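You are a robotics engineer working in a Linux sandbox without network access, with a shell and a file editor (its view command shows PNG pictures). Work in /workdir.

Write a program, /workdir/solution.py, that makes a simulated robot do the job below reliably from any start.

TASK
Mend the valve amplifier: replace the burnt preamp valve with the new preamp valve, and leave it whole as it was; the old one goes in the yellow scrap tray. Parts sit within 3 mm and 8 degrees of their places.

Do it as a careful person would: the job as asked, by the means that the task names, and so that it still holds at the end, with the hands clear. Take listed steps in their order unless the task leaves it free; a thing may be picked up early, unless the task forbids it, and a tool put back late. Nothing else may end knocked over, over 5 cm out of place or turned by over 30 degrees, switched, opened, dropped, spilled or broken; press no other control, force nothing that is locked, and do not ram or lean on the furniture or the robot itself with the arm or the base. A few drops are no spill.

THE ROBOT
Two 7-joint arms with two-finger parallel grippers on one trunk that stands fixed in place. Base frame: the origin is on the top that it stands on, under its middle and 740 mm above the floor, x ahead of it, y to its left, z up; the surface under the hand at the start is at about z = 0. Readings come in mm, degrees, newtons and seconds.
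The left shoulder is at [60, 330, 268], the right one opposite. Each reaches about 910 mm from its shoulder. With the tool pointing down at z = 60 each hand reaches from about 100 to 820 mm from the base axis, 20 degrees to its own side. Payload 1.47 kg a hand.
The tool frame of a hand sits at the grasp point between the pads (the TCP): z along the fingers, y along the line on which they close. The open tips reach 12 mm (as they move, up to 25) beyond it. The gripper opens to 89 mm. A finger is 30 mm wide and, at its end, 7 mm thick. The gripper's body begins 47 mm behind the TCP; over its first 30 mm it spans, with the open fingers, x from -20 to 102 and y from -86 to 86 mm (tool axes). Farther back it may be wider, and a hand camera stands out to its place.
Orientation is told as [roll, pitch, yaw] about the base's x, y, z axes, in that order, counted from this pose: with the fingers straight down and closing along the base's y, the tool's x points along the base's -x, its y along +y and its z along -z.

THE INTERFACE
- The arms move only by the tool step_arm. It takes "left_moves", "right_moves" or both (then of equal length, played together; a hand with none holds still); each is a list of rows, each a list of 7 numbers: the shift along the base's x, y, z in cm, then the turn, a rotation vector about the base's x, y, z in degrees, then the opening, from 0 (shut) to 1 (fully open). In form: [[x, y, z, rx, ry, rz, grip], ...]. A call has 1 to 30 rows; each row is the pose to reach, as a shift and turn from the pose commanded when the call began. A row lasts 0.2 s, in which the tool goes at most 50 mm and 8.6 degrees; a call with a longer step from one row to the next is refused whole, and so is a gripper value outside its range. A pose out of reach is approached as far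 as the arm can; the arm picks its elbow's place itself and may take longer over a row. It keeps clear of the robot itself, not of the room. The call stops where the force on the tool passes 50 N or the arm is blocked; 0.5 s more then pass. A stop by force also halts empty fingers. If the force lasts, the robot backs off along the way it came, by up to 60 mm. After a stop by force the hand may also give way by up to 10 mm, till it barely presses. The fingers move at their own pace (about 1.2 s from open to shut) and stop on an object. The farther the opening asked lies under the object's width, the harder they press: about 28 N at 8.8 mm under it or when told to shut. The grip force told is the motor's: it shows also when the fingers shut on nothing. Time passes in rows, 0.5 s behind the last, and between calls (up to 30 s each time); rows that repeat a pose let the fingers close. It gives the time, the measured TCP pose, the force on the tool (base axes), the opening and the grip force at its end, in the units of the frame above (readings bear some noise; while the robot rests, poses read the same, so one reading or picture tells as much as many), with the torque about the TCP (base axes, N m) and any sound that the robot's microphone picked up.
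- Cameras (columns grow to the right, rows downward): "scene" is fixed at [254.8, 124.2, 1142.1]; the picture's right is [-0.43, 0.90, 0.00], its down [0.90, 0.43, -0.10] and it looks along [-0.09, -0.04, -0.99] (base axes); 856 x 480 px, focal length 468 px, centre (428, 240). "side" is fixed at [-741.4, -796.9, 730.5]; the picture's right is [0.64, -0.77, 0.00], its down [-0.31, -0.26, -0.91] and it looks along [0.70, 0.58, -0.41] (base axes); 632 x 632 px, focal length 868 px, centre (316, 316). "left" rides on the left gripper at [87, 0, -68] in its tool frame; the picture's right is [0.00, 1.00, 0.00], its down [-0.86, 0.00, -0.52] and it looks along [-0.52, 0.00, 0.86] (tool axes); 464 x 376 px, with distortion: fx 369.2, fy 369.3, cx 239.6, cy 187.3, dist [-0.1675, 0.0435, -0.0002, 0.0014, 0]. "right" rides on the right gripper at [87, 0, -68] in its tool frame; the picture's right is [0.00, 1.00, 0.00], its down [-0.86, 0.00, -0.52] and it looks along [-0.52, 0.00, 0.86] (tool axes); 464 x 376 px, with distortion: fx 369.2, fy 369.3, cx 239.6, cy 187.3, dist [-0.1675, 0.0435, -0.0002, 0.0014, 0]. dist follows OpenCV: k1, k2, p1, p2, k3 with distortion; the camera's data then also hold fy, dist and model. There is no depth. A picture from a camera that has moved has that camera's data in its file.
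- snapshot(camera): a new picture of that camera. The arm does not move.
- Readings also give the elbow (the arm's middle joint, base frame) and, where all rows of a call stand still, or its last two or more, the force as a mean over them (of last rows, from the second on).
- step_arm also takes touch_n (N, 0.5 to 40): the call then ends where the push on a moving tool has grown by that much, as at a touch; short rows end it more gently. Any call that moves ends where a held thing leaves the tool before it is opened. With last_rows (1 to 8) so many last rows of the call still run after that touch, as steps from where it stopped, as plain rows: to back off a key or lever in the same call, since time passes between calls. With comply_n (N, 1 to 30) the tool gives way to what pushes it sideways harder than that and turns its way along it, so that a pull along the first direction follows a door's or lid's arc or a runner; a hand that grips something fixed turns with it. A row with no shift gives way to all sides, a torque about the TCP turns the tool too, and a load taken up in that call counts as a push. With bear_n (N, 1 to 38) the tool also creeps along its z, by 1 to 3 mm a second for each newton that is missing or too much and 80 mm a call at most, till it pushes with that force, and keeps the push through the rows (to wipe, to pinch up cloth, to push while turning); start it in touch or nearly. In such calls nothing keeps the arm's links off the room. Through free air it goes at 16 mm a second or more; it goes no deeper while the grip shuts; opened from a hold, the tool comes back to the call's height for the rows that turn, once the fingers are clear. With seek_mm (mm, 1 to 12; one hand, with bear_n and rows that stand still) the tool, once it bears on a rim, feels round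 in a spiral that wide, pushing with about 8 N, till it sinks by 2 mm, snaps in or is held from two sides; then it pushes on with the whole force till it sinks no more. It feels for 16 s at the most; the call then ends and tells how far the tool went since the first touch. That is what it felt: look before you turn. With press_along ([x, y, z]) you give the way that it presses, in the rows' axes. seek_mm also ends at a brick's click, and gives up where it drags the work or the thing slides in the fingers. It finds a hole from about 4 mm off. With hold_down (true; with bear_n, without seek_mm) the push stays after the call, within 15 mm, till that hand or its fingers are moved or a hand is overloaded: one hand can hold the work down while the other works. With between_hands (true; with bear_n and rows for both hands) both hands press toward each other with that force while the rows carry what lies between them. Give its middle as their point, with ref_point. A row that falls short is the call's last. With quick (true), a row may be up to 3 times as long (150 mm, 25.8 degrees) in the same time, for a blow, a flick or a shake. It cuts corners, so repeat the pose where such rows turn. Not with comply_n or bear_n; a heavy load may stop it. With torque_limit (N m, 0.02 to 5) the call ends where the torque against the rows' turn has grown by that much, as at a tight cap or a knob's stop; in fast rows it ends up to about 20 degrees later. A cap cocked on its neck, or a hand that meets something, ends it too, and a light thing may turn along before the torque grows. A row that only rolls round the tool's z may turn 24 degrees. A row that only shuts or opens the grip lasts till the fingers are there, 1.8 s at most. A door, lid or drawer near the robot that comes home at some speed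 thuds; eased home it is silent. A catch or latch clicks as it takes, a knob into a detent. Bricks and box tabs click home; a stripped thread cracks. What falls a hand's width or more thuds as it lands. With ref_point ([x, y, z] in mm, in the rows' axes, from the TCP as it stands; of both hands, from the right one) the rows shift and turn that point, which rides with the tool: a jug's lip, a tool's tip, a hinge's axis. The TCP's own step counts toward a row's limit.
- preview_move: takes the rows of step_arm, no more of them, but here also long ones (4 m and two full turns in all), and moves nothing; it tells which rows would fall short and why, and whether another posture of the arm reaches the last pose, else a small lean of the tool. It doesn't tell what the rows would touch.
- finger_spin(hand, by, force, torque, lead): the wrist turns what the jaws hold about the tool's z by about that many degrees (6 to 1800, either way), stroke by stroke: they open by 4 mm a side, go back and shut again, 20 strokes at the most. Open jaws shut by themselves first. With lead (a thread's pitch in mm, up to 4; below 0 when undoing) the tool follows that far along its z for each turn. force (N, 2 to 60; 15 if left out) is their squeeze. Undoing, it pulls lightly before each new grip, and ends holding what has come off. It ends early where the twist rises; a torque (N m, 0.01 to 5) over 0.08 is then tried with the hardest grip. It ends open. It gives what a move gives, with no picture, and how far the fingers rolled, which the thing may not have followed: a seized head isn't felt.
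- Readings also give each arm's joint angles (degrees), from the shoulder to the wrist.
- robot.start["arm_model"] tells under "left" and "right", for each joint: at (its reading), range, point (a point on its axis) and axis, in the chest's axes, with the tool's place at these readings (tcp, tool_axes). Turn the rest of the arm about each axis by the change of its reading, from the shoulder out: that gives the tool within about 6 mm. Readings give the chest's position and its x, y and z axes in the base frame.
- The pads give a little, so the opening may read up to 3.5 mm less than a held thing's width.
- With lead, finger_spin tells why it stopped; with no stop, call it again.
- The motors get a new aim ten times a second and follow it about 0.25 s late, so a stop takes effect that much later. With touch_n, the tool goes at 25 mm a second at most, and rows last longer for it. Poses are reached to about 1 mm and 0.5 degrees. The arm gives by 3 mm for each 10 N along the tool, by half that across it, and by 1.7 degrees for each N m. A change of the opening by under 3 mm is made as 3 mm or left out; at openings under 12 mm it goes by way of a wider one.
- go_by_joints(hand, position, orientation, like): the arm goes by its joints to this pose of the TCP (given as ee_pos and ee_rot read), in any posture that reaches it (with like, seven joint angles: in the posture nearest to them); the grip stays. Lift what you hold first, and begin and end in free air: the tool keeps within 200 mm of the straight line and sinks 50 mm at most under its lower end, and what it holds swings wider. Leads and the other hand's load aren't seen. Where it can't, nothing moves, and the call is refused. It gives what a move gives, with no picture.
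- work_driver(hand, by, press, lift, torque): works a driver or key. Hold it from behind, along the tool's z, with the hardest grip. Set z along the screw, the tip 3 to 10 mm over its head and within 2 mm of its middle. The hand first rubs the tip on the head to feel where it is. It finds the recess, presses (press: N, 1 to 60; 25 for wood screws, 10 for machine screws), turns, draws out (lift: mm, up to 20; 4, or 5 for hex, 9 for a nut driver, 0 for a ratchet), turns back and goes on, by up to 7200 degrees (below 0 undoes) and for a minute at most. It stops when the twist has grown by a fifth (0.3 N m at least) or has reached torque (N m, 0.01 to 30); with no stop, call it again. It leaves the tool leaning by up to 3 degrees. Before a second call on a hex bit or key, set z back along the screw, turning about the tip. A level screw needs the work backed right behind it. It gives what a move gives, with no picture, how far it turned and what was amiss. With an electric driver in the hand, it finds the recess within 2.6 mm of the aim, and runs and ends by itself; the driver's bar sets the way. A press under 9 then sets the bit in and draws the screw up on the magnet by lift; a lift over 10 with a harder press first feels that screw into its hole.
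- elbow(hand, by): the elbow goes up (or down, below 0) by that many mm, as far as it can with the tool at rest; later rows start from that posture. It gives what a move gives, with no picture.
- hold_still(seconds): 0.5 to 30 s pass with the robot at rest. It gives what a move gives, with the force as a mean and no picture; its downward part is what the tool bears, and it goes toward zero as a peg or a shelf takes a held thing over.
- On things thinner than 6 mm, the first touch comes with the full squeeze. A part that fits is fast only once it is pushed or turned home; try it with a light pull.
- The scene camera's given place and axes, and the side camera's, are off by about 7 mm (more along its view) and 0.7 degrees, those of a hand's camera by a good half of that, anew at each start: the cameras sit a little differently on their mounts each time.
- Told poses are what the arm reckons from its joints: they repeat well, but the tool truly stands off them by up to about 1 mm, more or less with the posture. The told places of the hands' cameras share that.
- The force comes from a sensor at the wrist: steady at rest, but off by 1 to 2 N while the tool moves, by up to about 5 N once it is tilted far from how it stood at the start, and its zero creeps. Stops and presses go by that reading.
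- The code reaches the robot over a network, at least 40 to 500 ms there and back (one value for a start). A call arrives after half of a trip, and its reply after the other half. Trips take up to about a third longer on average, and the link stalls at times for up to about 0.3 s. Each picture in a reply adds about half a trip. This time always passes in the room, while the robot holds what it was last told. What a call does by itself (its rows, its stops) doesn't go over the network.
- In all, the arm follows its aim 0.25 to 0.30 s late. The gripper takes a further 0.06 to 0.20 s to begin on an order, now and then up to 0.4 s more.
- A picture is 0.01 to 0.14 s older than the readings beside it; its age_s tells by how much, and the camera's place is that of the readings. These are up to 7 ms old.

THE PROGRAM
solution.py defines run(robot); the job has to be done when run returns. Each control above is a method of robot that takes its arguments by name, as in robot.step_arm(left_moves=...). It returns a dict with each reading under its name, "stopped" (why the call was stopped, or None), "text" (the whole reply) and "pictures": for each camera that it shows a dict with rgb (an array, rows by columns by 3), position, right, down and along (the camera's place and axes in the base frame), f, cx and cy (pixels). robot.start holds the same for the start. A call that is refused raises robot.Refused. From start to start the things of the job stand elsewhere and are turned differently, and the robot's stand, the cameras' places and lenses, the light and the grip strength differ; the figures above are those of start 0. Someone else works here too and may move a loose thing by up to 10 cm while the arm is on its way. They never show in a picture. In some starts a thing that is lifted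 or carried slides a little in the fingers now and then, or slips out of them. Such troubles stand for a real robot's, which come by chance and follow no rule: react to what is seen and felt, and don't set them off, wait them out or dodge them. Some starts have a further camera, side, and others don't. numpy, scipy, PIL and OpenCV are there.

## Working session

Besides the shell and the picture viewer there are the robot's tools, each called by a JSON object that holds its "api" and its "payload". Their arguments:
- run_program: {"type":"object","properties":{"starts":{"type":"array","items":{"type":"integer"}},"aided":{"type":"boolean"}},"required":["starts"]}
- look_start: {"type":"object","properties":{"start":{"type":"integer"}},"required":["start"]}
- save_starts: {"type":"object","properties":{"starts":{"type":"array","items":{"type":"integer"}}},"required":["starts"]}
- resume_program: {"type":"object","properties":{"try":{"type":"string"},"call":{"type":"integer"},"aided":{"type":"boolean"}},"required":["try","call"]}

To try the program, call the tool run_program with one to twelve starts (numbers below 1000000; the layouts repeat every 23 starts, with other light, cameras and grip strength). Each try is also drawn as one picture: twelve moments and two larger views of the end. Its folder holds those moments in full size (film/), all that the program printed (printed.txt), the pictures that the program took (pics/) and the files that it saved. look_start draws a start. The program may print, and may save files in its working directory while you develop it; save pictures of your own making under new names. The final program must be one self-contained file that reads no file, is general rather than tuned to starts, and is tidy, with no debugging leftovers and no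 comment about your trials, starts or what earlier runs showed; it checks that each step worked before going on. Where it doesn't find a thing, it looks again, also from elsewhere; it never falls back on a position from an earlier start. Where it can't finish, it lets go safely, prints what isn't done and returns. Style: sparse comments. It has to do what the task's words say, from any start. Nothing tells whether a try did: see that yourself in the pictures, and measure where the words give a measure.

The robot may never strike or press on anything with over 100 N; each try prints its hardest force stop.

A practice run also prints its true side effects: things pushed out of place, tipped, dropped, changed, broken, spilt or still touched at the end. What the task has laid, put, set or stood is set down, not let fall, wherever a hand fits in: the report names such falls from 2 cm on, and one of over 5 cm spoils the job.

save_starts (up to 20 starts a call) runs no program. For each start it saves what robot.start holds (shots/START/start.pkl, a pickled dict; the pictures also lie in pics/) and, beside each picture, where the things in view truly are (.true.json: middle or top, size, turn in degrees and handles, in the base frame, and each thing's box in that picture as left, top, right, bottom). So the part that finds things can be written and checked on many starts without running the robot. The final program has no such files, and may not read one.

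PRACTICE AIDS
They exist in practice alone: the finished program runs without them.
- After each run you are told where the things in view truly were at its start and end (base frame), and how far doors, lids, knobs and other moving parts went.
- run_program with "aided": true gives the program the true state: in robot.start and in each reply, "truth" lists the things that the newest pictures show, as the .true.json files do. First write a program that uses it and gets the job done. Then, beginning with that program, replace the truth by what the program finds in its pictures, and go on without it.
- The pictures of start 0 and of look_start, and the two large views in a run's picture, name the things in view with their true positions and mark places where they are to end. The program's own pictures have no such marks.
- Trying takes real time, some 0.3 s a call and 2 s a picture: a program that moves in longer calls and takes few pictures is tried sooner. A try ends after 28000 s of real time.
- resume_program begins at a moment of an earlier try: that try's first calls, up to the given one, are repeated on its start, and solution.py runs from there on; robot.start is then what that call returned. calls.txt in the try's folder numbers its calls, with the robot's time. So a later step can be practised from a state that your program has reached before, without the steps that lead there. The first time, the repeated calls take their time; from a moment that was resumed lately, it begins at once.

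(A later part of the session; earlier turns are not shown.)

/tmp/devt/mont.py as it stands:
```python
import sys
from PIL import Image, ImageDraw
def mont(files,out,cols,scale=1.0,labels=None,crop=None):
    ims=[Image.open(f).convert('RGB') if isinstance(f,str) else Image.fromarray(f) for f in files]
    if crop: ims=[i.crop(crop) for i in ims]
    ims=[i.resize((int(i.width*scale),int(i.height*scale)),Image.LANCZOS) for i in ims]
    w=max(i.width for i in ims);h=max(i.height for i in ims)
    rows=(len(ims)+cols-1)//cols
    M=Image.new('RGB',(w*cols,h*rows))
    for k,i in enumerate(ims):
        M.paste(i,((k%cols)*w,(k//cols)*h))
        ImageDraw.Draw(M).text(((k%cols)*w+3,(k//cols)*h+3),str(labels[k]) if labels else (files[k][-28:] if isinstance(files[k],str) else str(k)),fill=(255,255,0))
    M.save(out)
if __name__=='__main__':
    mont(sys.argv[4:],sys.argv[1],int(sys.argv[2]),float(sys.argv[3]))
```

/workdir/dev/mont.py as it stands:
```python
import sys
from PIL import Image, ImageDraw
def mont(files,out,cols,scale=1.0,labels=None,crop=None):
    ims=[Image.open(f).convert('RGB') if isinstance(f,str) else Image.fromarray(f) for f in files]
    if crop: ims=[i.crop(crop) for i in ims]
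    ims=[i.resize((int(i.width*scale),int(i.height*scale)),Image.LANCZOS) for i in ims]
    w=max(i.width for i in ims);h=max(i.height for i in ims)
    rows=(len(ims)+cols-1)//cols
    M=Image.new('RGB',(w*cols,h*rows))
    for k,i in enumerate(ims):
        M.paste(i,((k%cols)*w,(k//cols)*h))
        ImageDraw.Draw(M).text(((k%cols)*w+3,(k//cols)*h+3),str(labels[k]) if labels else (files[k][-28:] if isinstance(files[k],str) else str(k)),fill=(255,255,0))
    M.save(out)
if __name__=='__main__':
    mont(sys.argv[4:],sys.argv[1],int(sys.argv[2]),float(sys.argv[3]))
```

View /tmp/m.png

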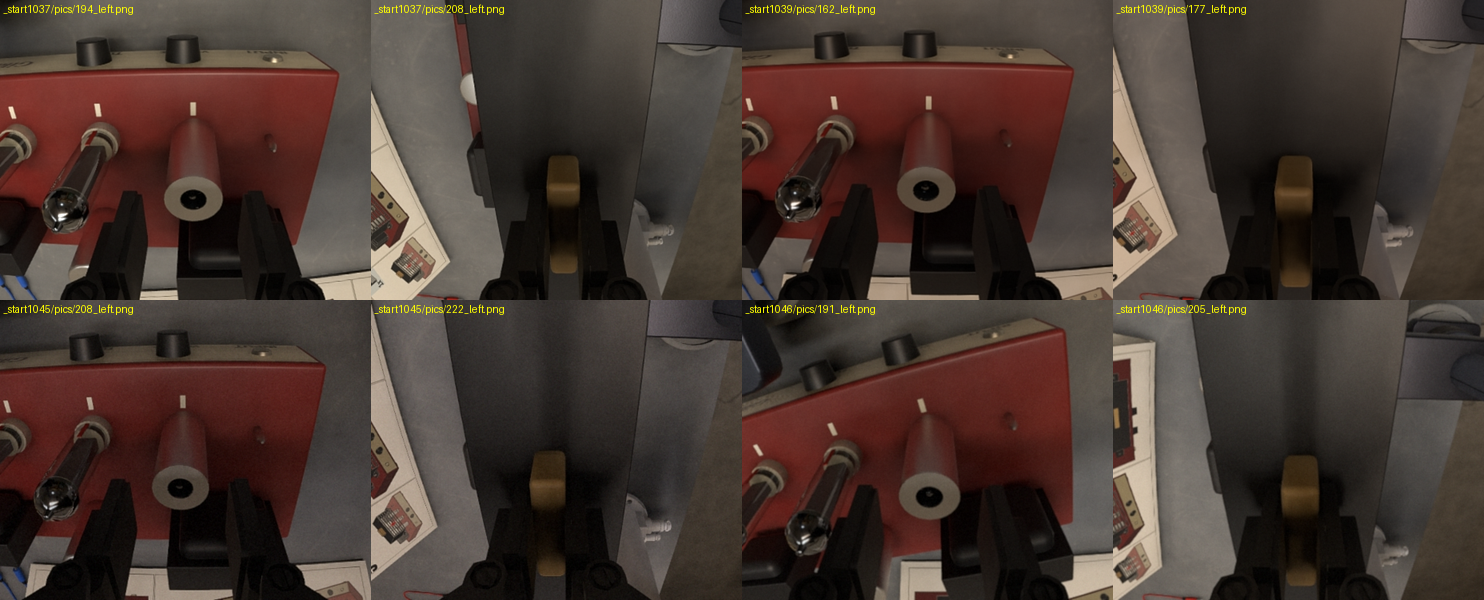

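View /tmp/a.png

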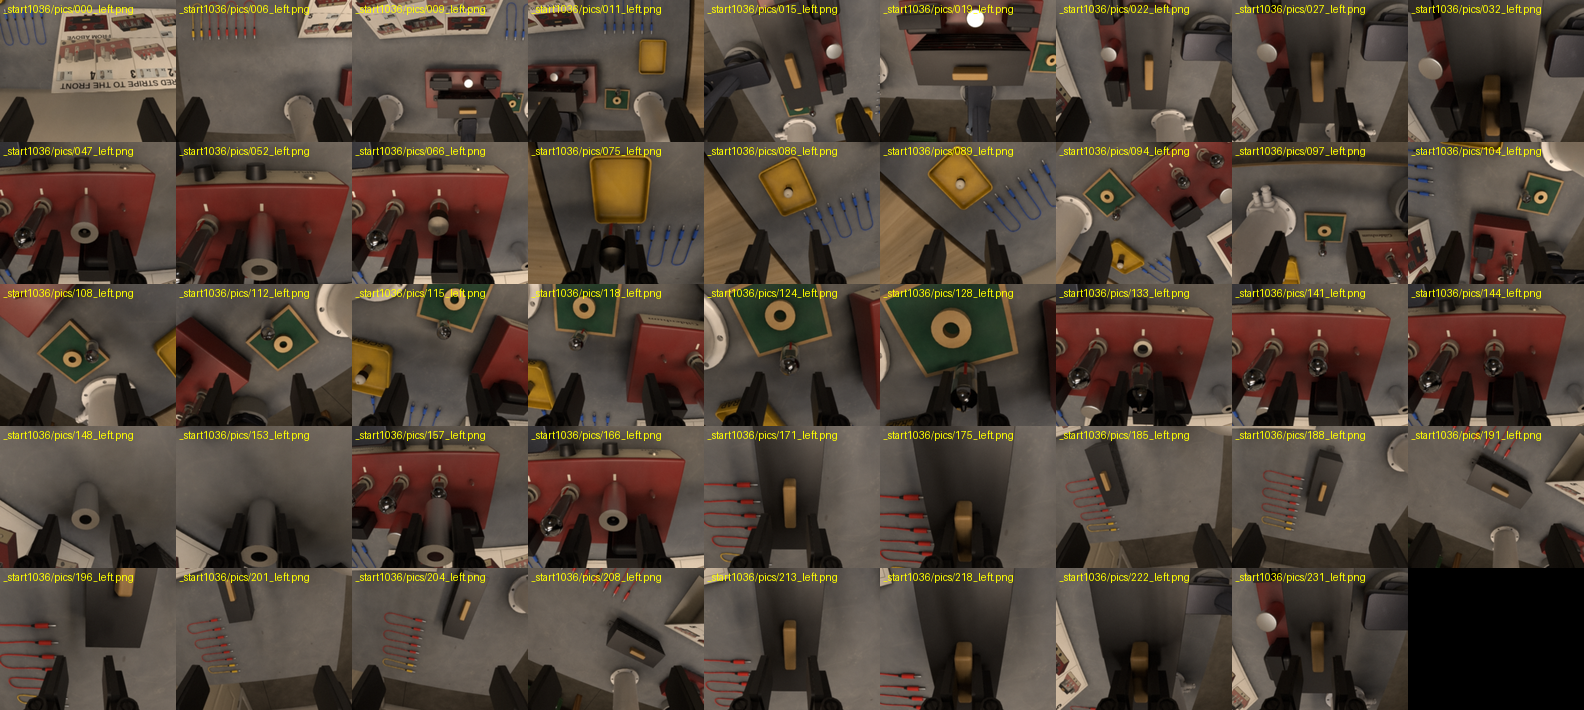

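View /tmp/b.png

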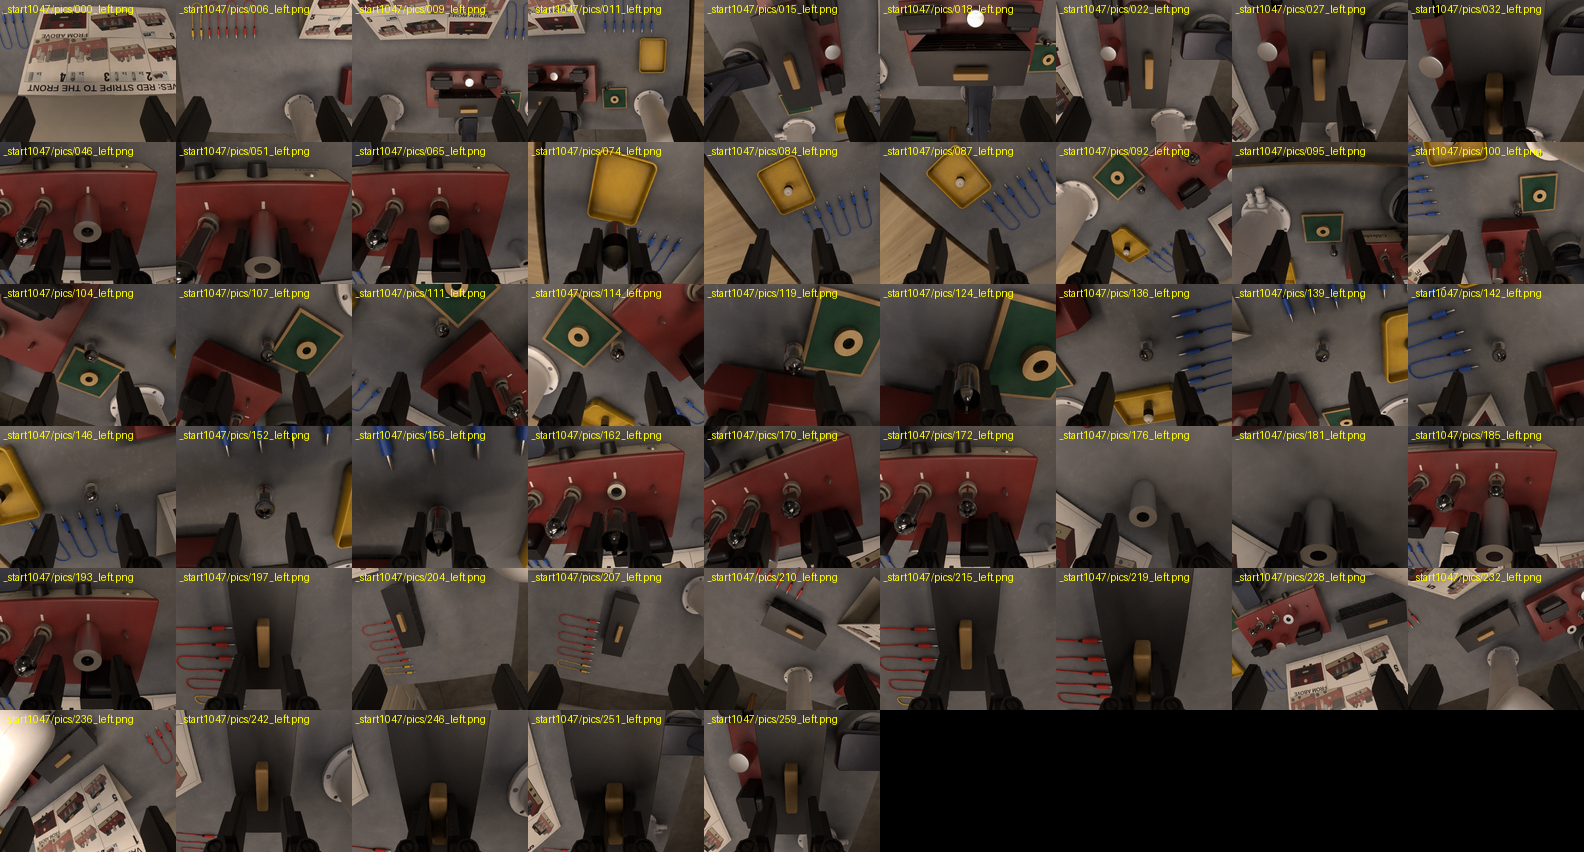

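View /tmp/c.png

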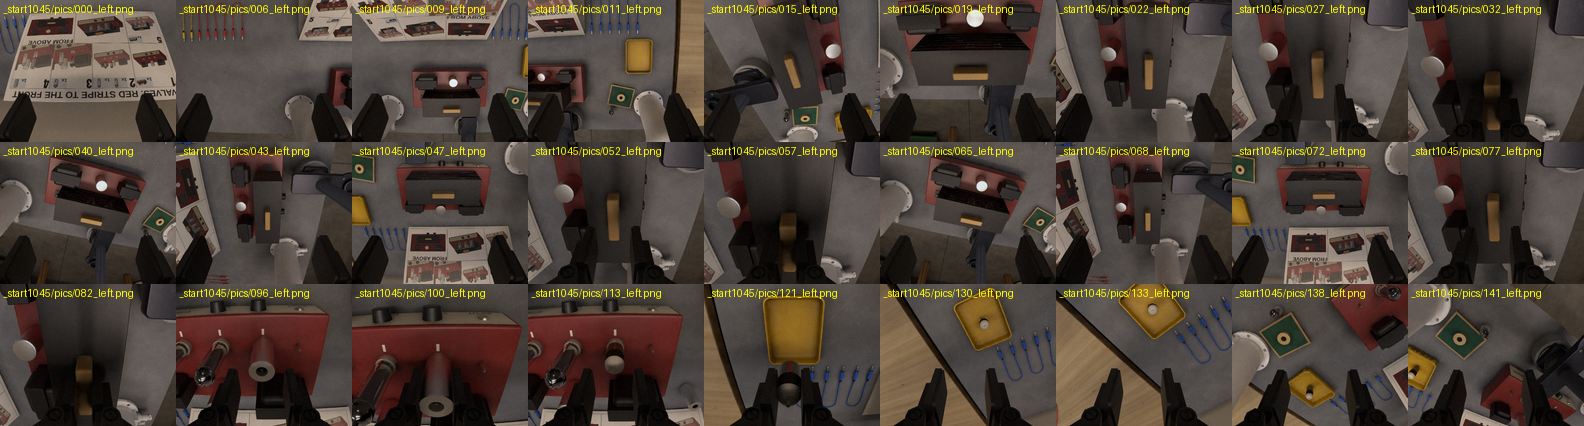

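{"api": "run_program", "payload": {"starts": [1048,1049,1050,1051,1052,1053,1054,1055,1056,1057,1058]}}

```text
start 1048: the program ran to its end; ended at 444 s after 225 calls; force stops 0; side effects: none; picture: runs/061_start1048/film.png
truly, at the start (base frame, mm): new preamp valve middle [120.0, -114.0, 39.0], turned -14.0 degrees; power valve middle [135.0, 70.0, 100.0], turned -90.0 degrees; rectifier valve middle [135.0, 14.0, 96.0], turned -90.0 degrees; valve shield middle [135.0, 126.0, 89.0], turned -90.0 degrees; valve cage middle [135.0, 70.0, 115.0], turned -90.0 degrees; yellow scrap tray top [265.0, -282.0, 4.0], turned 90.0 degrees; amplifier leaflet middle [458.0, 159.0, 133.0], turned -72.0 degrees; blue mini plug middle [374.0, -102.0, 5.0], turned 90.0 degrees; blue mini plug middle [374.0, -138.0, 5.0], turned 90.0 degrees; blue mini plug middle [374.0, -172.0, 5.0], turned 90.0 degrees; blue harness lead middle [449.0, -120.0, 2.0]; blue mini plug middle [374.0, -208.0, 5.0], turned 90.0 degrees; blue harness lead middle [449.0, -190.0, 2.0]; blue mini plug middle [374.0, -242.0, 5.0], turned 90.0 degrees; blue mini plug middle [374.0, -278.0, 5.0], turned 90.0 degrees; blue harness lead middle [449.0, -260.0, 2.0]
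truly, at the end (base frame, mm): new preamp valve middle [136.0, 126.0, 89.0], turned -88.0 degrees; power valve middle [135.0, 70.0, 100.0], turned -90.0 degrees; rectifier valve middle [135.0, 14.0, 96.0], turned -90.0 degrees; valve shield middle [135.0, 126.0, 89.0], turned -102.0 degrees; valve cage middle [135.0, 70.0, 115.0], turned -90.0 degrees; burnt preamp valve middle [264.0, -282.0, 31.0], turned -73.0 degrees; yellow scrap tray top [265.0, -282.0, 4.0], turned 90.0 degrees; valve amplifier middle [158.0, 70.0, 59.0], turned -90.0 degrees; spare valve board middle [94.0, -155.0, 11.0], turned -86.0 degrees; amplifier leaflet middle [458.0, 159.0, 133.0], turned -72.0 degrees; blue mini plug middle [374.0, -102.0, 5.0], turned 90.0 degrees; blue mini plug middle [374.0, -138.0, 5.0], turned 90.0 degrees
Trouble: the arm was stopped on its way.
The amplifier is mended.

start 1049: the program ran to its end; ended at 387 s after 184 calls; force stops 0; side effects: none; picture: runs/061_start1049/film.png
truly, at the start (base frame, mm): new preamp valve middle [117.0, -235.0, 39.0], turned 1.0 degrees; power valve middle [135.0, 20.0, 100.0], turned -90.0 degrees; rectifier valve middle [135.0, -36.0, 96.0], turned -90.0 degrees; valve shield middle [135.0, 76.0, 89.0], turned -90.0 degrees; valve cage middle [135.0, 20.0, 115.0], turned -90.0 degrees; yellow scrap tray top [265.0, -332.0, 4.0], turned 90.0 degrees; amplifier leaflet middle [447.0, 83.0, 133.0], turned -87.0 degrees; blue mini plug middle [374.0, -292.0, 5.0], turned 90.0 degrees; blue mini plug middle [374.0, -328.0, 5.0], turned 90.0 degrees; blue mini plug middle [374.0, -258.0, 5.0], turned 90.0 degrees; blue mini plug middle [374.0, -222.0, 5.0], turned 90.0 degrees; yellow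 scrap tray middle [265.0, -332.0, 13.0], turned -90.0 degrees; blue harness lead middle [449.0, -309.0, 2.0]; blue mini plug middle [374.0, -188.0, 5.0], turned 90.0 degrees; blue harness lead middle [449.0, -239.0, 2.0]; blue mini plug middle [374.0, -152.0, 5.0], turned 90.0 degrees
truly, at the end (base frame, mm): new preamp valve middle [136.0, 76.0, 89.0], turned -89.0 degrees; power valve middle [135.0, 19.0, 100.0], turned -90.0 degrees; rectifier valve middle [135.0, -36.0, 96.0], turned -90.0 degrees; valve shield middle [135.0, 76.0, 89.0], turned -96.0 degrees; valve cage middle [135.0, 20.0, 115.0], turned -90.0 degrees; burnt preamp valve middle [267.0, -333.0, 31.0], turned -88.0 degrees; yellow scrap tray top [265.0, -332.0, 4.0], turned 90.0 degrees; valve amplifier middle [158.0, 20.0, 59.0], turned -90.0 degrees; spare valve board middle [113.0, -206.0, 11.0], turned -97.0 degrees; amplifier leaflet middle [447.0, 83.0, 133.0], turned -87.0 degrees; blue mini plug middle [374.0, -152.0, 5.0], turned 90.0 degrees; blue mini plug middle [374.0, -188.0, 5.0], turned 90.0 degrees
The amplifier is mended.

start 1050: the program ran to its end; ended at 253 s after 154 calls; force stops 0; side effects: none; picture: runs/061_start1050/film.png
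truly, at the start (base frame, mm): new preamp valve middle [104.0, -179.0, 39.0], turned -86.0 degrees; valve cage middle [135.0, 20.0, 115.0], turned -90.0 degrees; yellow scrap tray top [265.0, -332.0, 4.0], turned 90.0 degrees; amplifier leaflet middle [466.0, 103.0, 133.0], turned -92.0 degrees; blue mini plug middle [374.0, -222.0, 5.0], turned 90.0 degrees; blue mini plug middle [374.0, -258.0, 5.0], turned 90.0 degrees; blue mini plug middle [374.0, -188.0, 5.0], turned 90.0 degrees; blue mini plug middle [374.0, -292.0, 5.0], turned 90.0 degrees; blue mini plug middle [374.0, -152.0, 5.0], turned 90.0 degrees; yellow scrap tray middle [265.0, -332.0, 13.0], turned -90.0 degrees; blue mini plug middle [374.0, -328.0, 5.0], turned 90.0 degrees; blue harness lead middle [449.0, -239.0, 2.0]; blue harness lead middle [449.0, -169.0, 2.0]; valve amplifier middle [158.0, 20.0, 59.0], turned -90.0 degrees; blue harness lead middle [449.0, -309.0, 2.0]; spare valve board middle [109.0, -214.0, 11.0], turned -80.0 degrees
truly, at the end (base frame, mm): new preamp valve middle [135.0, 76.0, 89.0], turned -90.0 degrees; valve cage middle [135.0, 20.0, 115.0], turned -90.0 degrees; burnt preamp valve middle [268.0, -333.0, 31.0], turned -88.0 degrees; yellow scrap tray top [265.0, -332.0, 4.0], turned 90.0 degrees; valve amplifier middle [158.0, 20.0, 59.0], turned -90.0 degrees; spare valve board middle [109.0, -214.0, 11.0], turned -80.0 degrees; amplifier leaflet middle [466.0, 103.0, 133.0], turned -92.0 degrees; blue mini plug middle [374.0, -152.0, 5.0], turned 90.0 degrees; blue mini plug middle [374.0, -188.0, 5.0], turned 90.0 degrees
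The amplifier is mended.

start 1051: the program ran to its end; ended at 354 s after 201 calls; force stops 0; side effects: none; picture: runs/061_start1051/film.png
truly, at the start (base frame, mm): new preamp valve middle [156.0, -268.0, 27.0], turned -16.0 degrees; valve cage middle [135.0, 20.0, 115.0], turned -90.0 degrees; yellow scrap tray top [265.0, -332.0, 4.0], turned 90.0 degrees; blue mini plug middle [374.0, -292.0, 5.0], turned 90.0 degrees; blue mini plug middle [374.0, -328.0, 5.0], turned 90.0 degrees; blue mini plug middle [374.0, -258.0, 5.0], turned 90.0 degrees; yellow scrap tray middle [265.0, -332.0, 13.0], turned -90.0 degrees; blue mini plug middle [374.0, -222.0, 5.0], turned 90.0 degrees; blue harness lead middle [449.0, -309.0, 2.0]; amplifier leaflet middle [456.0, 192.0, 133.0], turned -95.0 degrees; blue mini plug middle [374.0, -188.0, 5.0], turned 90.0 degrees; blue harness lead middle [449.0, -239.0, 2.0]; blue mini plug middle [374.0, -152.0, 5.0], turned 90.0 degrees; valve amplifier middle [158.0, 20.0, 59.0], turned -90.0 degrees; blue harness lead middle [449.0, -169.0, 2.0]; spare valve board middle [100.0, -210.0, 11.0], turned -90.0 degrees
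truly, at the end (base frame, mm): new preamp valve middle [135.0, 76.0, 89.0], turned -90.0 degrees; valve cage middle [135.0, 20.0, 115.0], turned -90.0 degrees; burnt preamp valve middle [267.0, -333.0, 31.0], turned -88.0 degrees; yellow scrap tray top [265.0, -332.0, 4.0], turned 90.0 degrees; valve amplifier middle [158.0, 20.0, 59.0], turned -90.0 degrees; spare valve board middle [100.0, -210.0, 11.0], turned -90.0 degrees; amplifier leaflet middle [456.0, 192.0, 133.0], turned -95.0 degrees; blue mini plug middle [374.0, -152.0, 5.0], turned 90.0 degrees; blue mini plug middle [374.0, -188.0, 5.0], turned 90.0 degrees
Trouble: the cage did not come up.
The amplifier is mended.

start 1052: the program ran to its end; ended at 351 s after 211 calls; force stops 0; side effects: none; picture: runs/061_start1052/film.png
truly, at the start (base frame, mm): new preamp valve middle [131.0, -238.0, 39.0], turned 111.0 degrees; power valve middle [135.0, 20.0, 100.0], turned -90.0 degrees; valve shield middle [135.0, 76.0, 89.0], turned -90.0 degrees; valve cage middle [135.0, 20.0, 115.0], turned -90.0 degrees; yellow scrap tray top [265.0, -332.0, 4.0], turned 90.0 degrees; amplifier leaflet middle [445.0, 134.0, 133.0], turned -94.0 degrees; blue mini plug middle [374.0, -222.0, 5.0], turned 90.0 degrees; blue mini plug middle [374.0, -258.0, 5.0], turned 90.0 degrees; blue mini plug middle [374.0, -188.0, 5.0], turned 90.0 degrees; blue mini plug middle [374.0, -292.0, 5.0], turned 90.0 degrees; blue mini plug middle [374.0, -152.0, 5.0], turned 90.0 degrees; yellow scrap tray middle [265.0, -332.0, 13.0], turned -90.0 degrees; blue mini plug middle [374.0, -328.0, 5.0], turned 90.0 degrees; blue harness lead middle [449.0, -239.0, 2.0]; blue harness lead middle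 [449.0, -169.0, 2.0]; blue harness lead middle [449.0, -309.0, 2.0]
truly, at the end (base frame, mm): new preamp valve middle [135.0, 76.0, 89.0], turned -90.0 degrees; power valve middle [135.0, 20.0, 100.0], turned -90.0 degrees; valve shield middle [135.0, 76.0, 89.0], turned -91.0 degrees; valve cage middle [135.0, 20.0, 115.0], turned -90.0 degrees; burnt preamp valve middle [267.0, -333.0, 31.0], turned -76.0 degrees; yellow scrap tray top [265.0, -332.0, 4.0], turned 90.0 degrees; valve amplifier middle [158.0, 20.0, 59.0], turned -90.0 degrees; spare valve board middle [116.0, -203.0, 11.0], turned -80.0 degrees; amplifier leaflet middle [445.0, 134.0, 133.0], turned -94.0 degrees; blue mini plug middle [374.0, -152.0, 5.0], turned 90.0 degrees; blue mini plug middle [374.0, -188.0, 5.0], turned 90.0 degrees
Trouble: the arm was stopped on its way.
The amplifier is mended.

start 1053: the program ran to its end; ended at 355 s after 215 calls; force stops 0; side effects: none; picture: runs/061_start1053/film.png
truly, at the start (base frame, mm): new preamp valve middle [35.0, -217.0, 10.0], turned 95.0 degrees; power valve middle [135.0, 20.0, 100.0], turned -90.0 degrees; valve shield middle [135.0, 76.0, 89.0], turned -90.0 degrees; valve cage middle [135.0, 20.0, 115.0], turned -90.0 degrees; yellow scrap tray top [265.0, -332.0, 4.0], turned 90.0 degrees; amplifier leaflet middle [447.0, 123.0, 133.0], turned -94.0 degrees; blue mini plug middle [374.0, -328.0, 5.0], turned 90.0 degrees; blue mini plug middle [374.0, -292.0, 5.0], turned 90.0 degrees; yellow scrap tray middle [265.0, -332.0, 13.0], turned -90.0 degrees; blue mini plug middle [374.0, -258.0, 5.0], turned 90.0 degrees; blue mini plug middle [374.0, -222.0, 5.0], turned 90.0 degrees; blue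 harness lead middle [449.0, -309.0, 2.0]; blue mini plug middle [374.0, -188.0, 5.0], turned 90.0 degrees; blue harness lead middle [449.0, -239.0, 2.0]; blue mini plug middle [374.0, -152.0, 5.0], turned 90.0 degrees; blue harness lead middle [449.0, -169.0, 2.0]
truly, at the end (base frame, mm): new preamp valve middle [135.0, 76.0, 89.0], turned -91.0 degrees; power valve middle [135.0, 20.0, 100.0], turned -90.0 degrees; valve shield middle [135.0, 76.0, 89.0], turned -90.0 degrees; valve cage middle [135.0, 20.0, 115.0], turned -90.0 degrees; burnt preamp valve middle [266.0, -330.0, 31.0], turned -92.0 degrees; yellow scrap tray top [265.0, -332.0, 4.0], turned 90.0 degrees; valve amplifier middle [158.0, 20.0, 59.0], turned -90.0 degrees; spare valve board middle [126.0, -211.0, 11.0], turned -80.0 degrees; amplifier leaflet middle [447.0, 123.0, 133.0], turned -94.0 degrees; blue mini plug middle [374.0, -152.0, 5.0], turned 90.0 degrees; blue mini plug middle [374.0, -188.0, 5.0], turned 90.0 degrees
The amplifier is mended.

start 1054: the program ran to its end; ended at 381 s after 221 calls; force stops 0; side effects: none; picture: runs/061_start1054/film.png
truly, at the start (base frame, mm): new preamp valve middle [195.0, -240.0, 10.0], turned 97.0 degrees; power valve middle [135.0, 20.0, 100.0], turned -90.0 degrees; rectifier valve middle [135.0, -36.0, 96.0], turned -90.0 degrees; valve shield middle [135.0, 76.0, 89.0], turned -90.0 degrees; valve cage middle [135.0, 20.0, 115.0], turned -90.0 degrees; yellow scrap tray top [265.0, -332.0, 4.0], turned 90.0 degrees; amplifier leaflet middle [444.0, 84.0, 133.0], turned -87.0 degrees; blue mini plug middle [374.0, -328.0, 5.0], turned 90.0 degrees; blue mini plug middle [374.0, -292.0, 5.0],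 turned 90.0 degrees; blue harness lead middle [449.0, -310.0, 2.0]; yellow scrap tray middle [265.0, -332.0, 13.0], turned -90.0 degrees; blue mini plug middle [374.0, -258.0, 5.0], turned 90.0 degrees; blue harness lead middle [449.0, -240.0, 2.0]; blue mini plug middle [374.0, -222.0, 5.0], turned 90.0 degrees; blue mini plug middle [374.0, -188.0, 5.0], turned 90.0 degrees
truly, at the end (base frame, mm): new preamp valve middle [135.0, 76.0, 89.0], turned -90.0 degrees; power valve middle [135.0, 20.0, 100.0], turned -90.0 degrees; rectifier valve middle [135.0, -36.0, 96.0], turned -90.0 degrees; valve shield middle [135.0, 76.0, 89.0], turned -92.0 degrees; valve cage middle [135.0, 20.0, 115.0], turned -90.0 degrees; burnt preamp valve middle [267.0, -333.0, 31.0], turned -103.0 degrees; yellow scrap tray top [265.0, -332.0, 4.0], turned 90.0 degrees; valve amplifier middle [158.0, 20.0, 59.0], turned -90.0 degrees; amplifier leaflet middle [444.0, 84.0, 133.0], turned -87.0 degrees; spare valve board middle [101.0, -213.0, 11.0], turned -91.0 degrees
The amplifier is mended.

start 1055: the program ran to its end; ended at 334 s after 196 calls; force stops 0; side effects: none; picture: runs/061_start1055/film.png
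truly, at the start (base frame, mm): new preamp valve middle [108.0, -210.0, 27.0], turned 6.0 degrees; valve cage middle [135.0, 70.0, 115.0], turned -90.0 degrees; yellow scrap tray top [265.0, -282.0, 4.0], turned 90.0 degrees; amplifier leaflet middle [444.0, 186.0, 133.0], turned -93.0 degrees; blue mini plug middle [374.0, -172.0, 5.0], turned 90.0 degrees; blue mini plug middle [374.0, -138.0, 5.0], turned 90.0 degrees; valve amplifier middle [158.0, 70.0, 59.0], turned -90.0 degrees; blue mini plug middle [374.0, -208.0, 5.0], turned 90.0 degrees; blue mini plug middle [374.0, -102.0, 5.0], turned 90.0 degrees; blue mini plug middle [374.0, -242.0, 5.0], turned 90.0 degrees; blue harness lead middle [449.0, -189.0, 2.0]; blue mini plug middle [374.0, -278.0, 5.0], turned 90.0 degrees
truly, at the end (base frame, mm): new preamp valve middle [135.0, 126.0, 89.0], turned -90.0 degrees; valve cage middle [135.0, 70.0, 115.0], turned -90.0 degrees; burnt preamp valve middle [268.0, -282.0, 31.0], turned -88.0 degrees; yellow scrap tray top [265.0, -282.0, 4.0], turned 90.0 degrees; valve amplifier middle [158.0, 70.0, 59.0], turned -90.0 degrees; spare valve board middle [116.0, -149.0, 11.0], turned -98.0 degrees; amplifier leaflet middle [444.0, 186.0, 133.0], turned -93.0 degrees; blue mini plug middle [374.0, -102.0, 5.0], turned 90.0 degrees
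The amplifier is mended.

start 1056: the program ran to its end; ended at 308 s after 158 calls; force stops 0; side effects: none; picture: runs/061_start1056/film.png
truly, at the start (base frame, mm): new preamp valve middle [146.0, -201.0, 39.0], turned 45.0 degrees; power valve middle [135.0, 20.0, 100.0], turned -90.0 degrees; rectifier valve middle [135.0, -36.0, 96.0], turned -90.0 degrees; valve shield middle [135.0, 76.0, 89.0], turned -90.0 degrees; valve cage middle [135.0, 20.0, 115.0], turned -90.0 degrees; yellow scrap tray top [265.0, -332.0, 4.0], turned 90.0 degrees; amplifier leaflet middle [464.0, 131.0, 133.0], turned -85.0 degrees; valve amplifier middle [158.0, 20.0, 59.0], turned -90.0 degrees; blue mini plug middle [374.0, -258.0, 5.0], turned 90.0 degrees; blue mini plug middle [374.0, -222.0, 5.0], turned 90.0 degrees; blue mini plug middle [374.0, -292.0, 5.0], turned 90.0 degrees; blue mini plug middle [374.0, -188.0, 5.0], turned 90.0 degrees; yellow scrap tray middle [265.0, -332.0, 13.0], turned -90.0 degrees; blue mini plug middle [374.0, -328.0, 5.0], turned 90.0 degrees; blue mini plug middle [374.0, -152.0, 5.0], turned 90.0 degrees; blue harness lead middle [449.0, -239.0, 2.0]
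truly, at the end (base frame, mm): new preamp valve middle [136.0, 75.0, 89.0], turned -90.0 degrees; power valve middle [135.0, 20.0, 100.0], turned -90.0 degrees; rectifier valve middle [135.0, -36.0, 96.0], turned -90.0 degrees; valve shield middle [135.0, 76.0, 89.0], turned -95.0 degrees; valve cage middle [135.0, 20.0, 115.0], turned -90.0 degrees; burnt preamp valve middle [267.0, -333.0, 31.0], turned -88.0 degrees; yellow scrap tray top [265.0, -332.0, 4.0], turned 90.0 degrees; valve amplifier middle [158.0, 20.0, 59.0], turned -90.0 degrees; spare valve board middle [110.0, -197.0, 11.0], turned -89.0 degrees; amplifier leaflet middle [464.0, 131.0, 133.0], turned -85.0 degrees; blue mini plug middle [374.0, -152.0, 5.0], turned 90.0 degrees; blue mini plug middle [374.0, -188.0, 5.0], turned 90.0 degrees
The amplifier is mended.

start 1057: the program ran to its end; ended at 319 s after 185 calls; force stops 0; side effects: none; picture: runs/061_start1057/film.png
truly, at the start (base frame, mm): new preamp valve middle [156.0, -260.0, 39.0], turned 83.0 degrees; valve cage middle [135.0, 20.0, 115.0], turned -90.0 degrees; yellow scrap tray top [265.0, -332.0, 4.0], turned 90.0 degrees; amplifier leaflet middle [459.0, 124.0, 133.0], turned -87.0 degrees; blue mini plug middle [374.0, -258.0, 5.0], turned 90.0 degrees; blue mini plug middle [374.0, -222.0, 5.0], turned 90.0 degrees; blue mini plug middle [374.0, -292.0, 5.0], turned 90.0 degrees; blue mini plug middle [374.0, -188.0, 5.0], turned 90.0 degrees; yellow scrap tray middle [265.0, -332.0, 13.0], turned -90.0 degrees; blue mini plug middle [374.0, -328.0, 5.0], turned 90.0 degrees; blue mini plug middle [374.0, -152.0, 5.0], turned 90.0 degrees; valve amplifier middle [158.0, 20.0, 59.0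], turned -90.0 degrees; blue harness lead middle [449.0, -239.0, 2.0]; blue harness lead middle [449.0, -309.0, 2.0]; blue harness lead middle [449.0, -169.0, 2.0]
truly, at the end (base frame, mm): new preamp valve middle [135.0, 76.0, 89.0], turned -91.0 degrees; valve cage middle [135.0, 20.0, 115.0], turned -90.0 degrees; burnt preamp valve middle [266.0, -330.0, 31.0], turned -104.0 degrees; yellow scrap tray top [265.0, -332.0, 4.0], turned 90.0 degrees; valve amplifier middle [158.0, 20.0, 59.0], turned -90.0 degrees; spare valve board middle [130.0, -218.0, 11.0], turned -85.0 degrees; amplifier leaflet middle [459.0, 124.0, 133.0], turned -87.0 degrees; blue mini plug middle [374.0, -152.0, 5.0], turned 90.0 degrees; blue mini plug middle [374.0, -188.0, 5.0], turned 90.0 degrees
The amplifier is mended.

start 1058: the program ran to its end; ended at 297 s after 180 calls; force stops 0; side effects: none; picture: runs/061_start1058/film.png
truly, at the start (base frame, mm): new preamp valve middle [107.0, -235.0, 39.0], turned -140.0 degrees; power valve middle [135.0, 20.0, 100.0], turned -90.0 degrees; rectifier valve middle [135.0, -36.0, 96.0], turned -90.0 degrees; valve shield middle [135.0, 76.0, 89.0], turned -90.0 degrees; valve cage middle [135.0, 20.0, 115.0], turned -90.0 degrees; yellow scrap tray top [265.0, -332.0, 4.0], turned 90.0 degrees; amplifier leaflet middle [458.0, 176.0, 133.0], turned -109.0 degrees; blue mini plug middle [374.0, -328.0, 5.0], turned 90.0 degrees; blue mini plug middle [374.0, -292.0, 5.0], turned 90.0 degrees; yellow scrap tray middle [265.0, -332.0, 13.0], turned -90.0 degrees; blue mini plug middle [374.0, -258.0, 5.0], turned 90.0 degrees; blue mini plug middle [374.0, -222.0, 5.0], turned 90.0 degrees;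 blue harness lead middle [449.0, -309.0, 2.0]; blue mini plug middle [374.0, -188.0, 5.0], turned 90.0 degrees; blue harness lead middle [449.0, -239.0, 2.0]; blue mini plug middle [374.0, -152.0, 5.0], turned 90.0 degrees
truly, at the end (base frame, mm): new preamp valve middle [135.0, 76.0, 89.0], turned -92.0 degrees; power valve middle [135.0, 20.0, 100.0], turned -90.0 degrees; rectifier valve middle [135.0, -36.0, 96.0], turned -90.0 degrees; valve shield middle [135.0, 76.0, 89.0], turned -95.0 degrees; valve cage middle [135.0, 20.0, 115.0], turned -90.0 degrees; burnt preamp valve middle [267.0, -331.0, 31.0], turned -91.0 degrees; yellow scrap tray top [265.0, -332.0, 4.0], turned 90.0 degrees; valve amplifier middle [158.0, 20.0, 59.0], turned -90.0 degrees; spare valve board middle [111.0, -202.0, 11.0], turned -77.0 degrees; amplifier leaflet middle [458.0, 176.0, 133.0], turned -109.0 degrees; blue mini plug middle [374.0, -152.0, 5.0], turned 90.0 degrees; blue mini plug middle [374.0, -188.0, 5.0], turned 90.0 degrees
The amplifier is mended.
```

```bash
cd /workdir/runs; F=""; for s in 1050 1051 1055 1057; do F="$F $(ls 061_start$s/pics/*_left.png | tail -5 | sed -n '1p' | tr '\n' ' ')"; done; python3 ../dev/mont.py /tmp/m.png 4 0.7 $F
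python3 ../dev/mont.py /tmp/a.png 11 0.3 $(ls 061_start1048/pics/*_left.png); python3 ../dev/mont.py /tmp/b.png 11 0.3 $(ls 061_start1052/pics/*_left.png);  python3 ../dev/mont.py /tmp/c.png 11 0.3 $(ls 061_start1051/pics/*_left.png); cmp /workdir/solution.py /workdir/dev/old/final_060.py && echo same; grep -nE "open\(|log\(|truth|pickle|imwrite" /workdir/solution.py
```

```text
same
311:    logs = np.log(np.float32(rgb) + 10)
```

View /tmp/m.png

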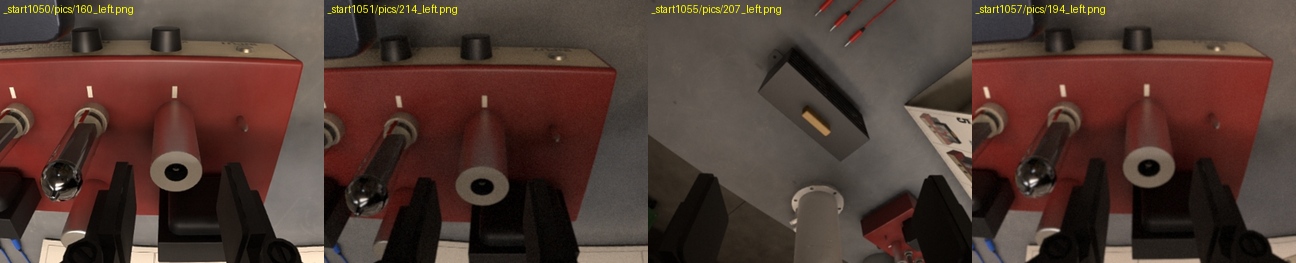

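View /tmp/a.png

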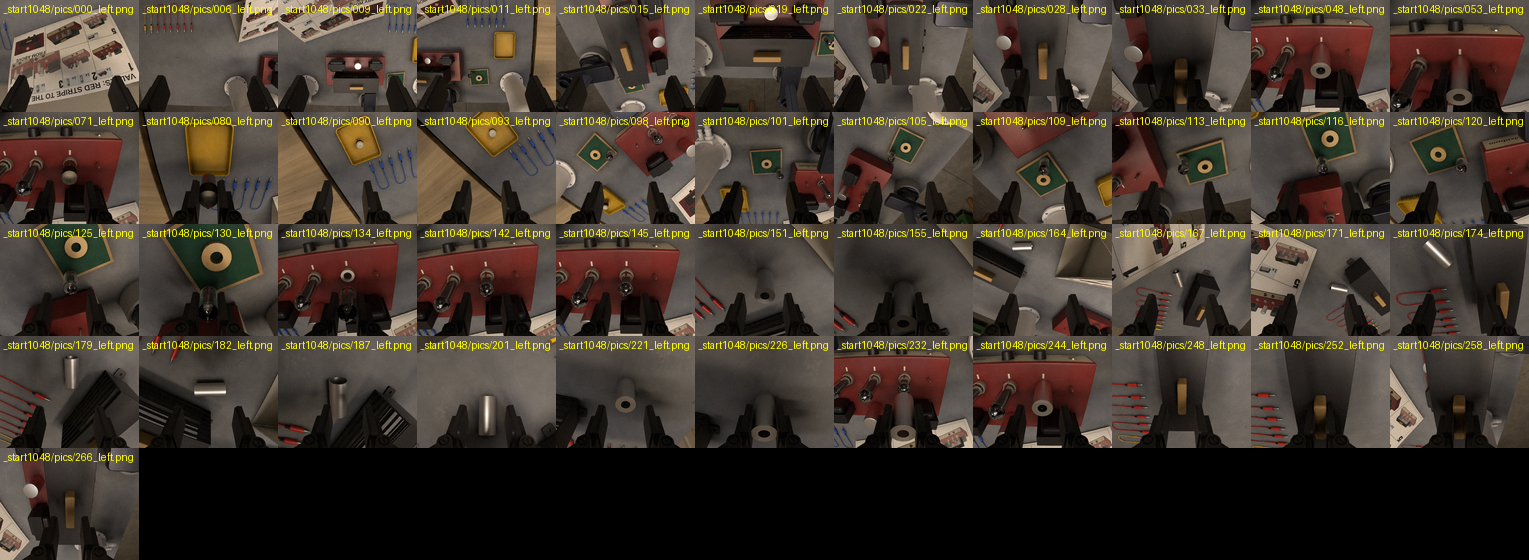

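View /tmp/b.png

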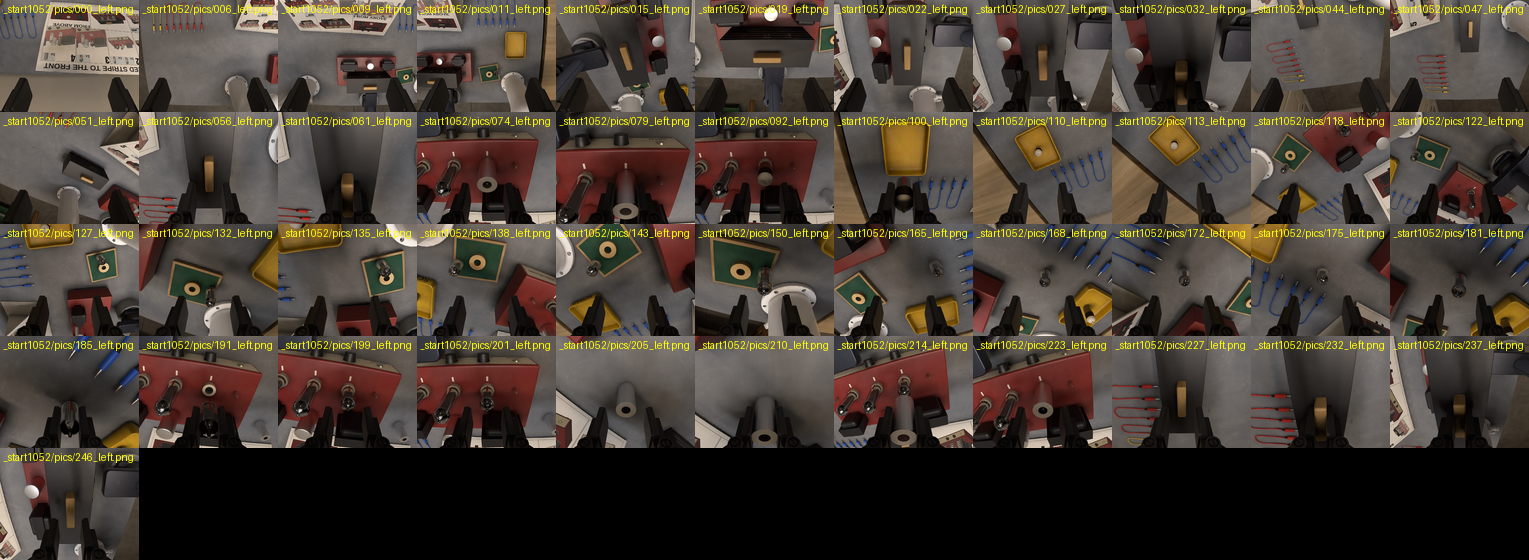

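View /tmp/c.png

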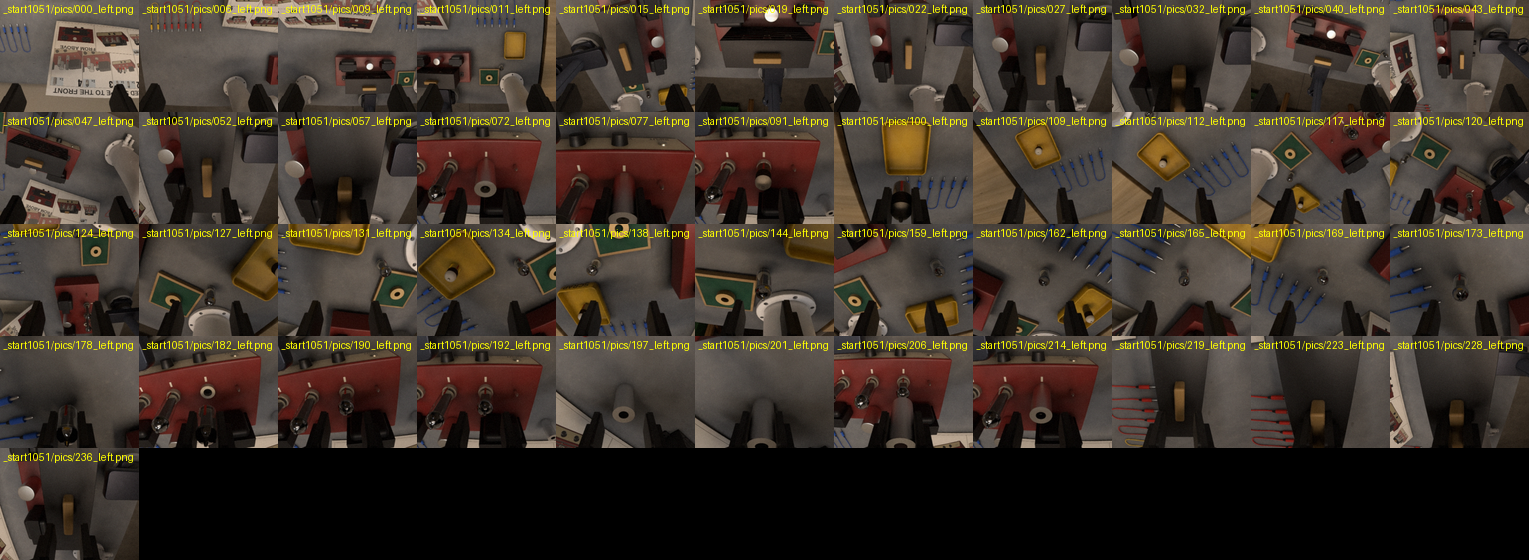

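```bash
cd /workdir/runs; python3 ../dev/mont.py /tmp/m.png 6 0.5 $(ls 061_start1055/pics/*_left.png | tail -12)
```

```text
(no output)
```

View /tmp/m.png

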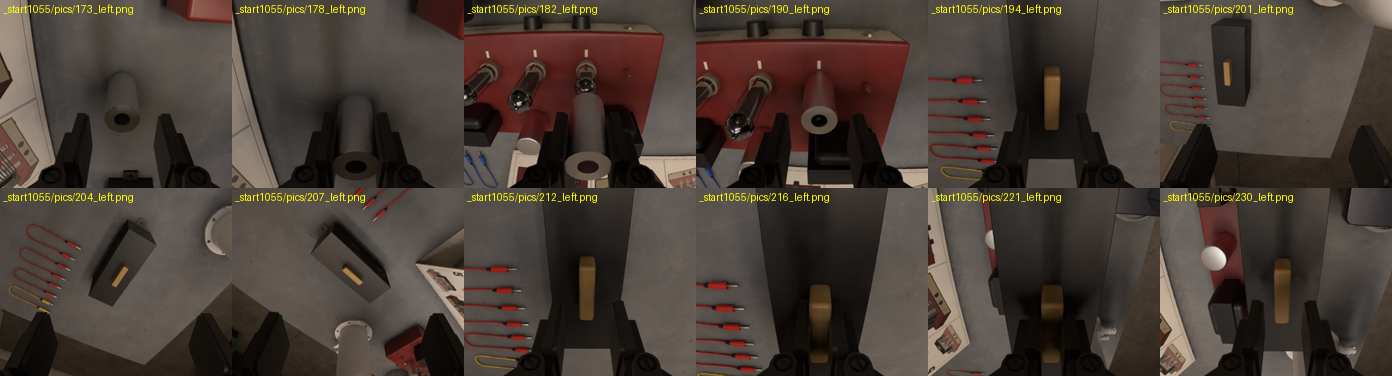

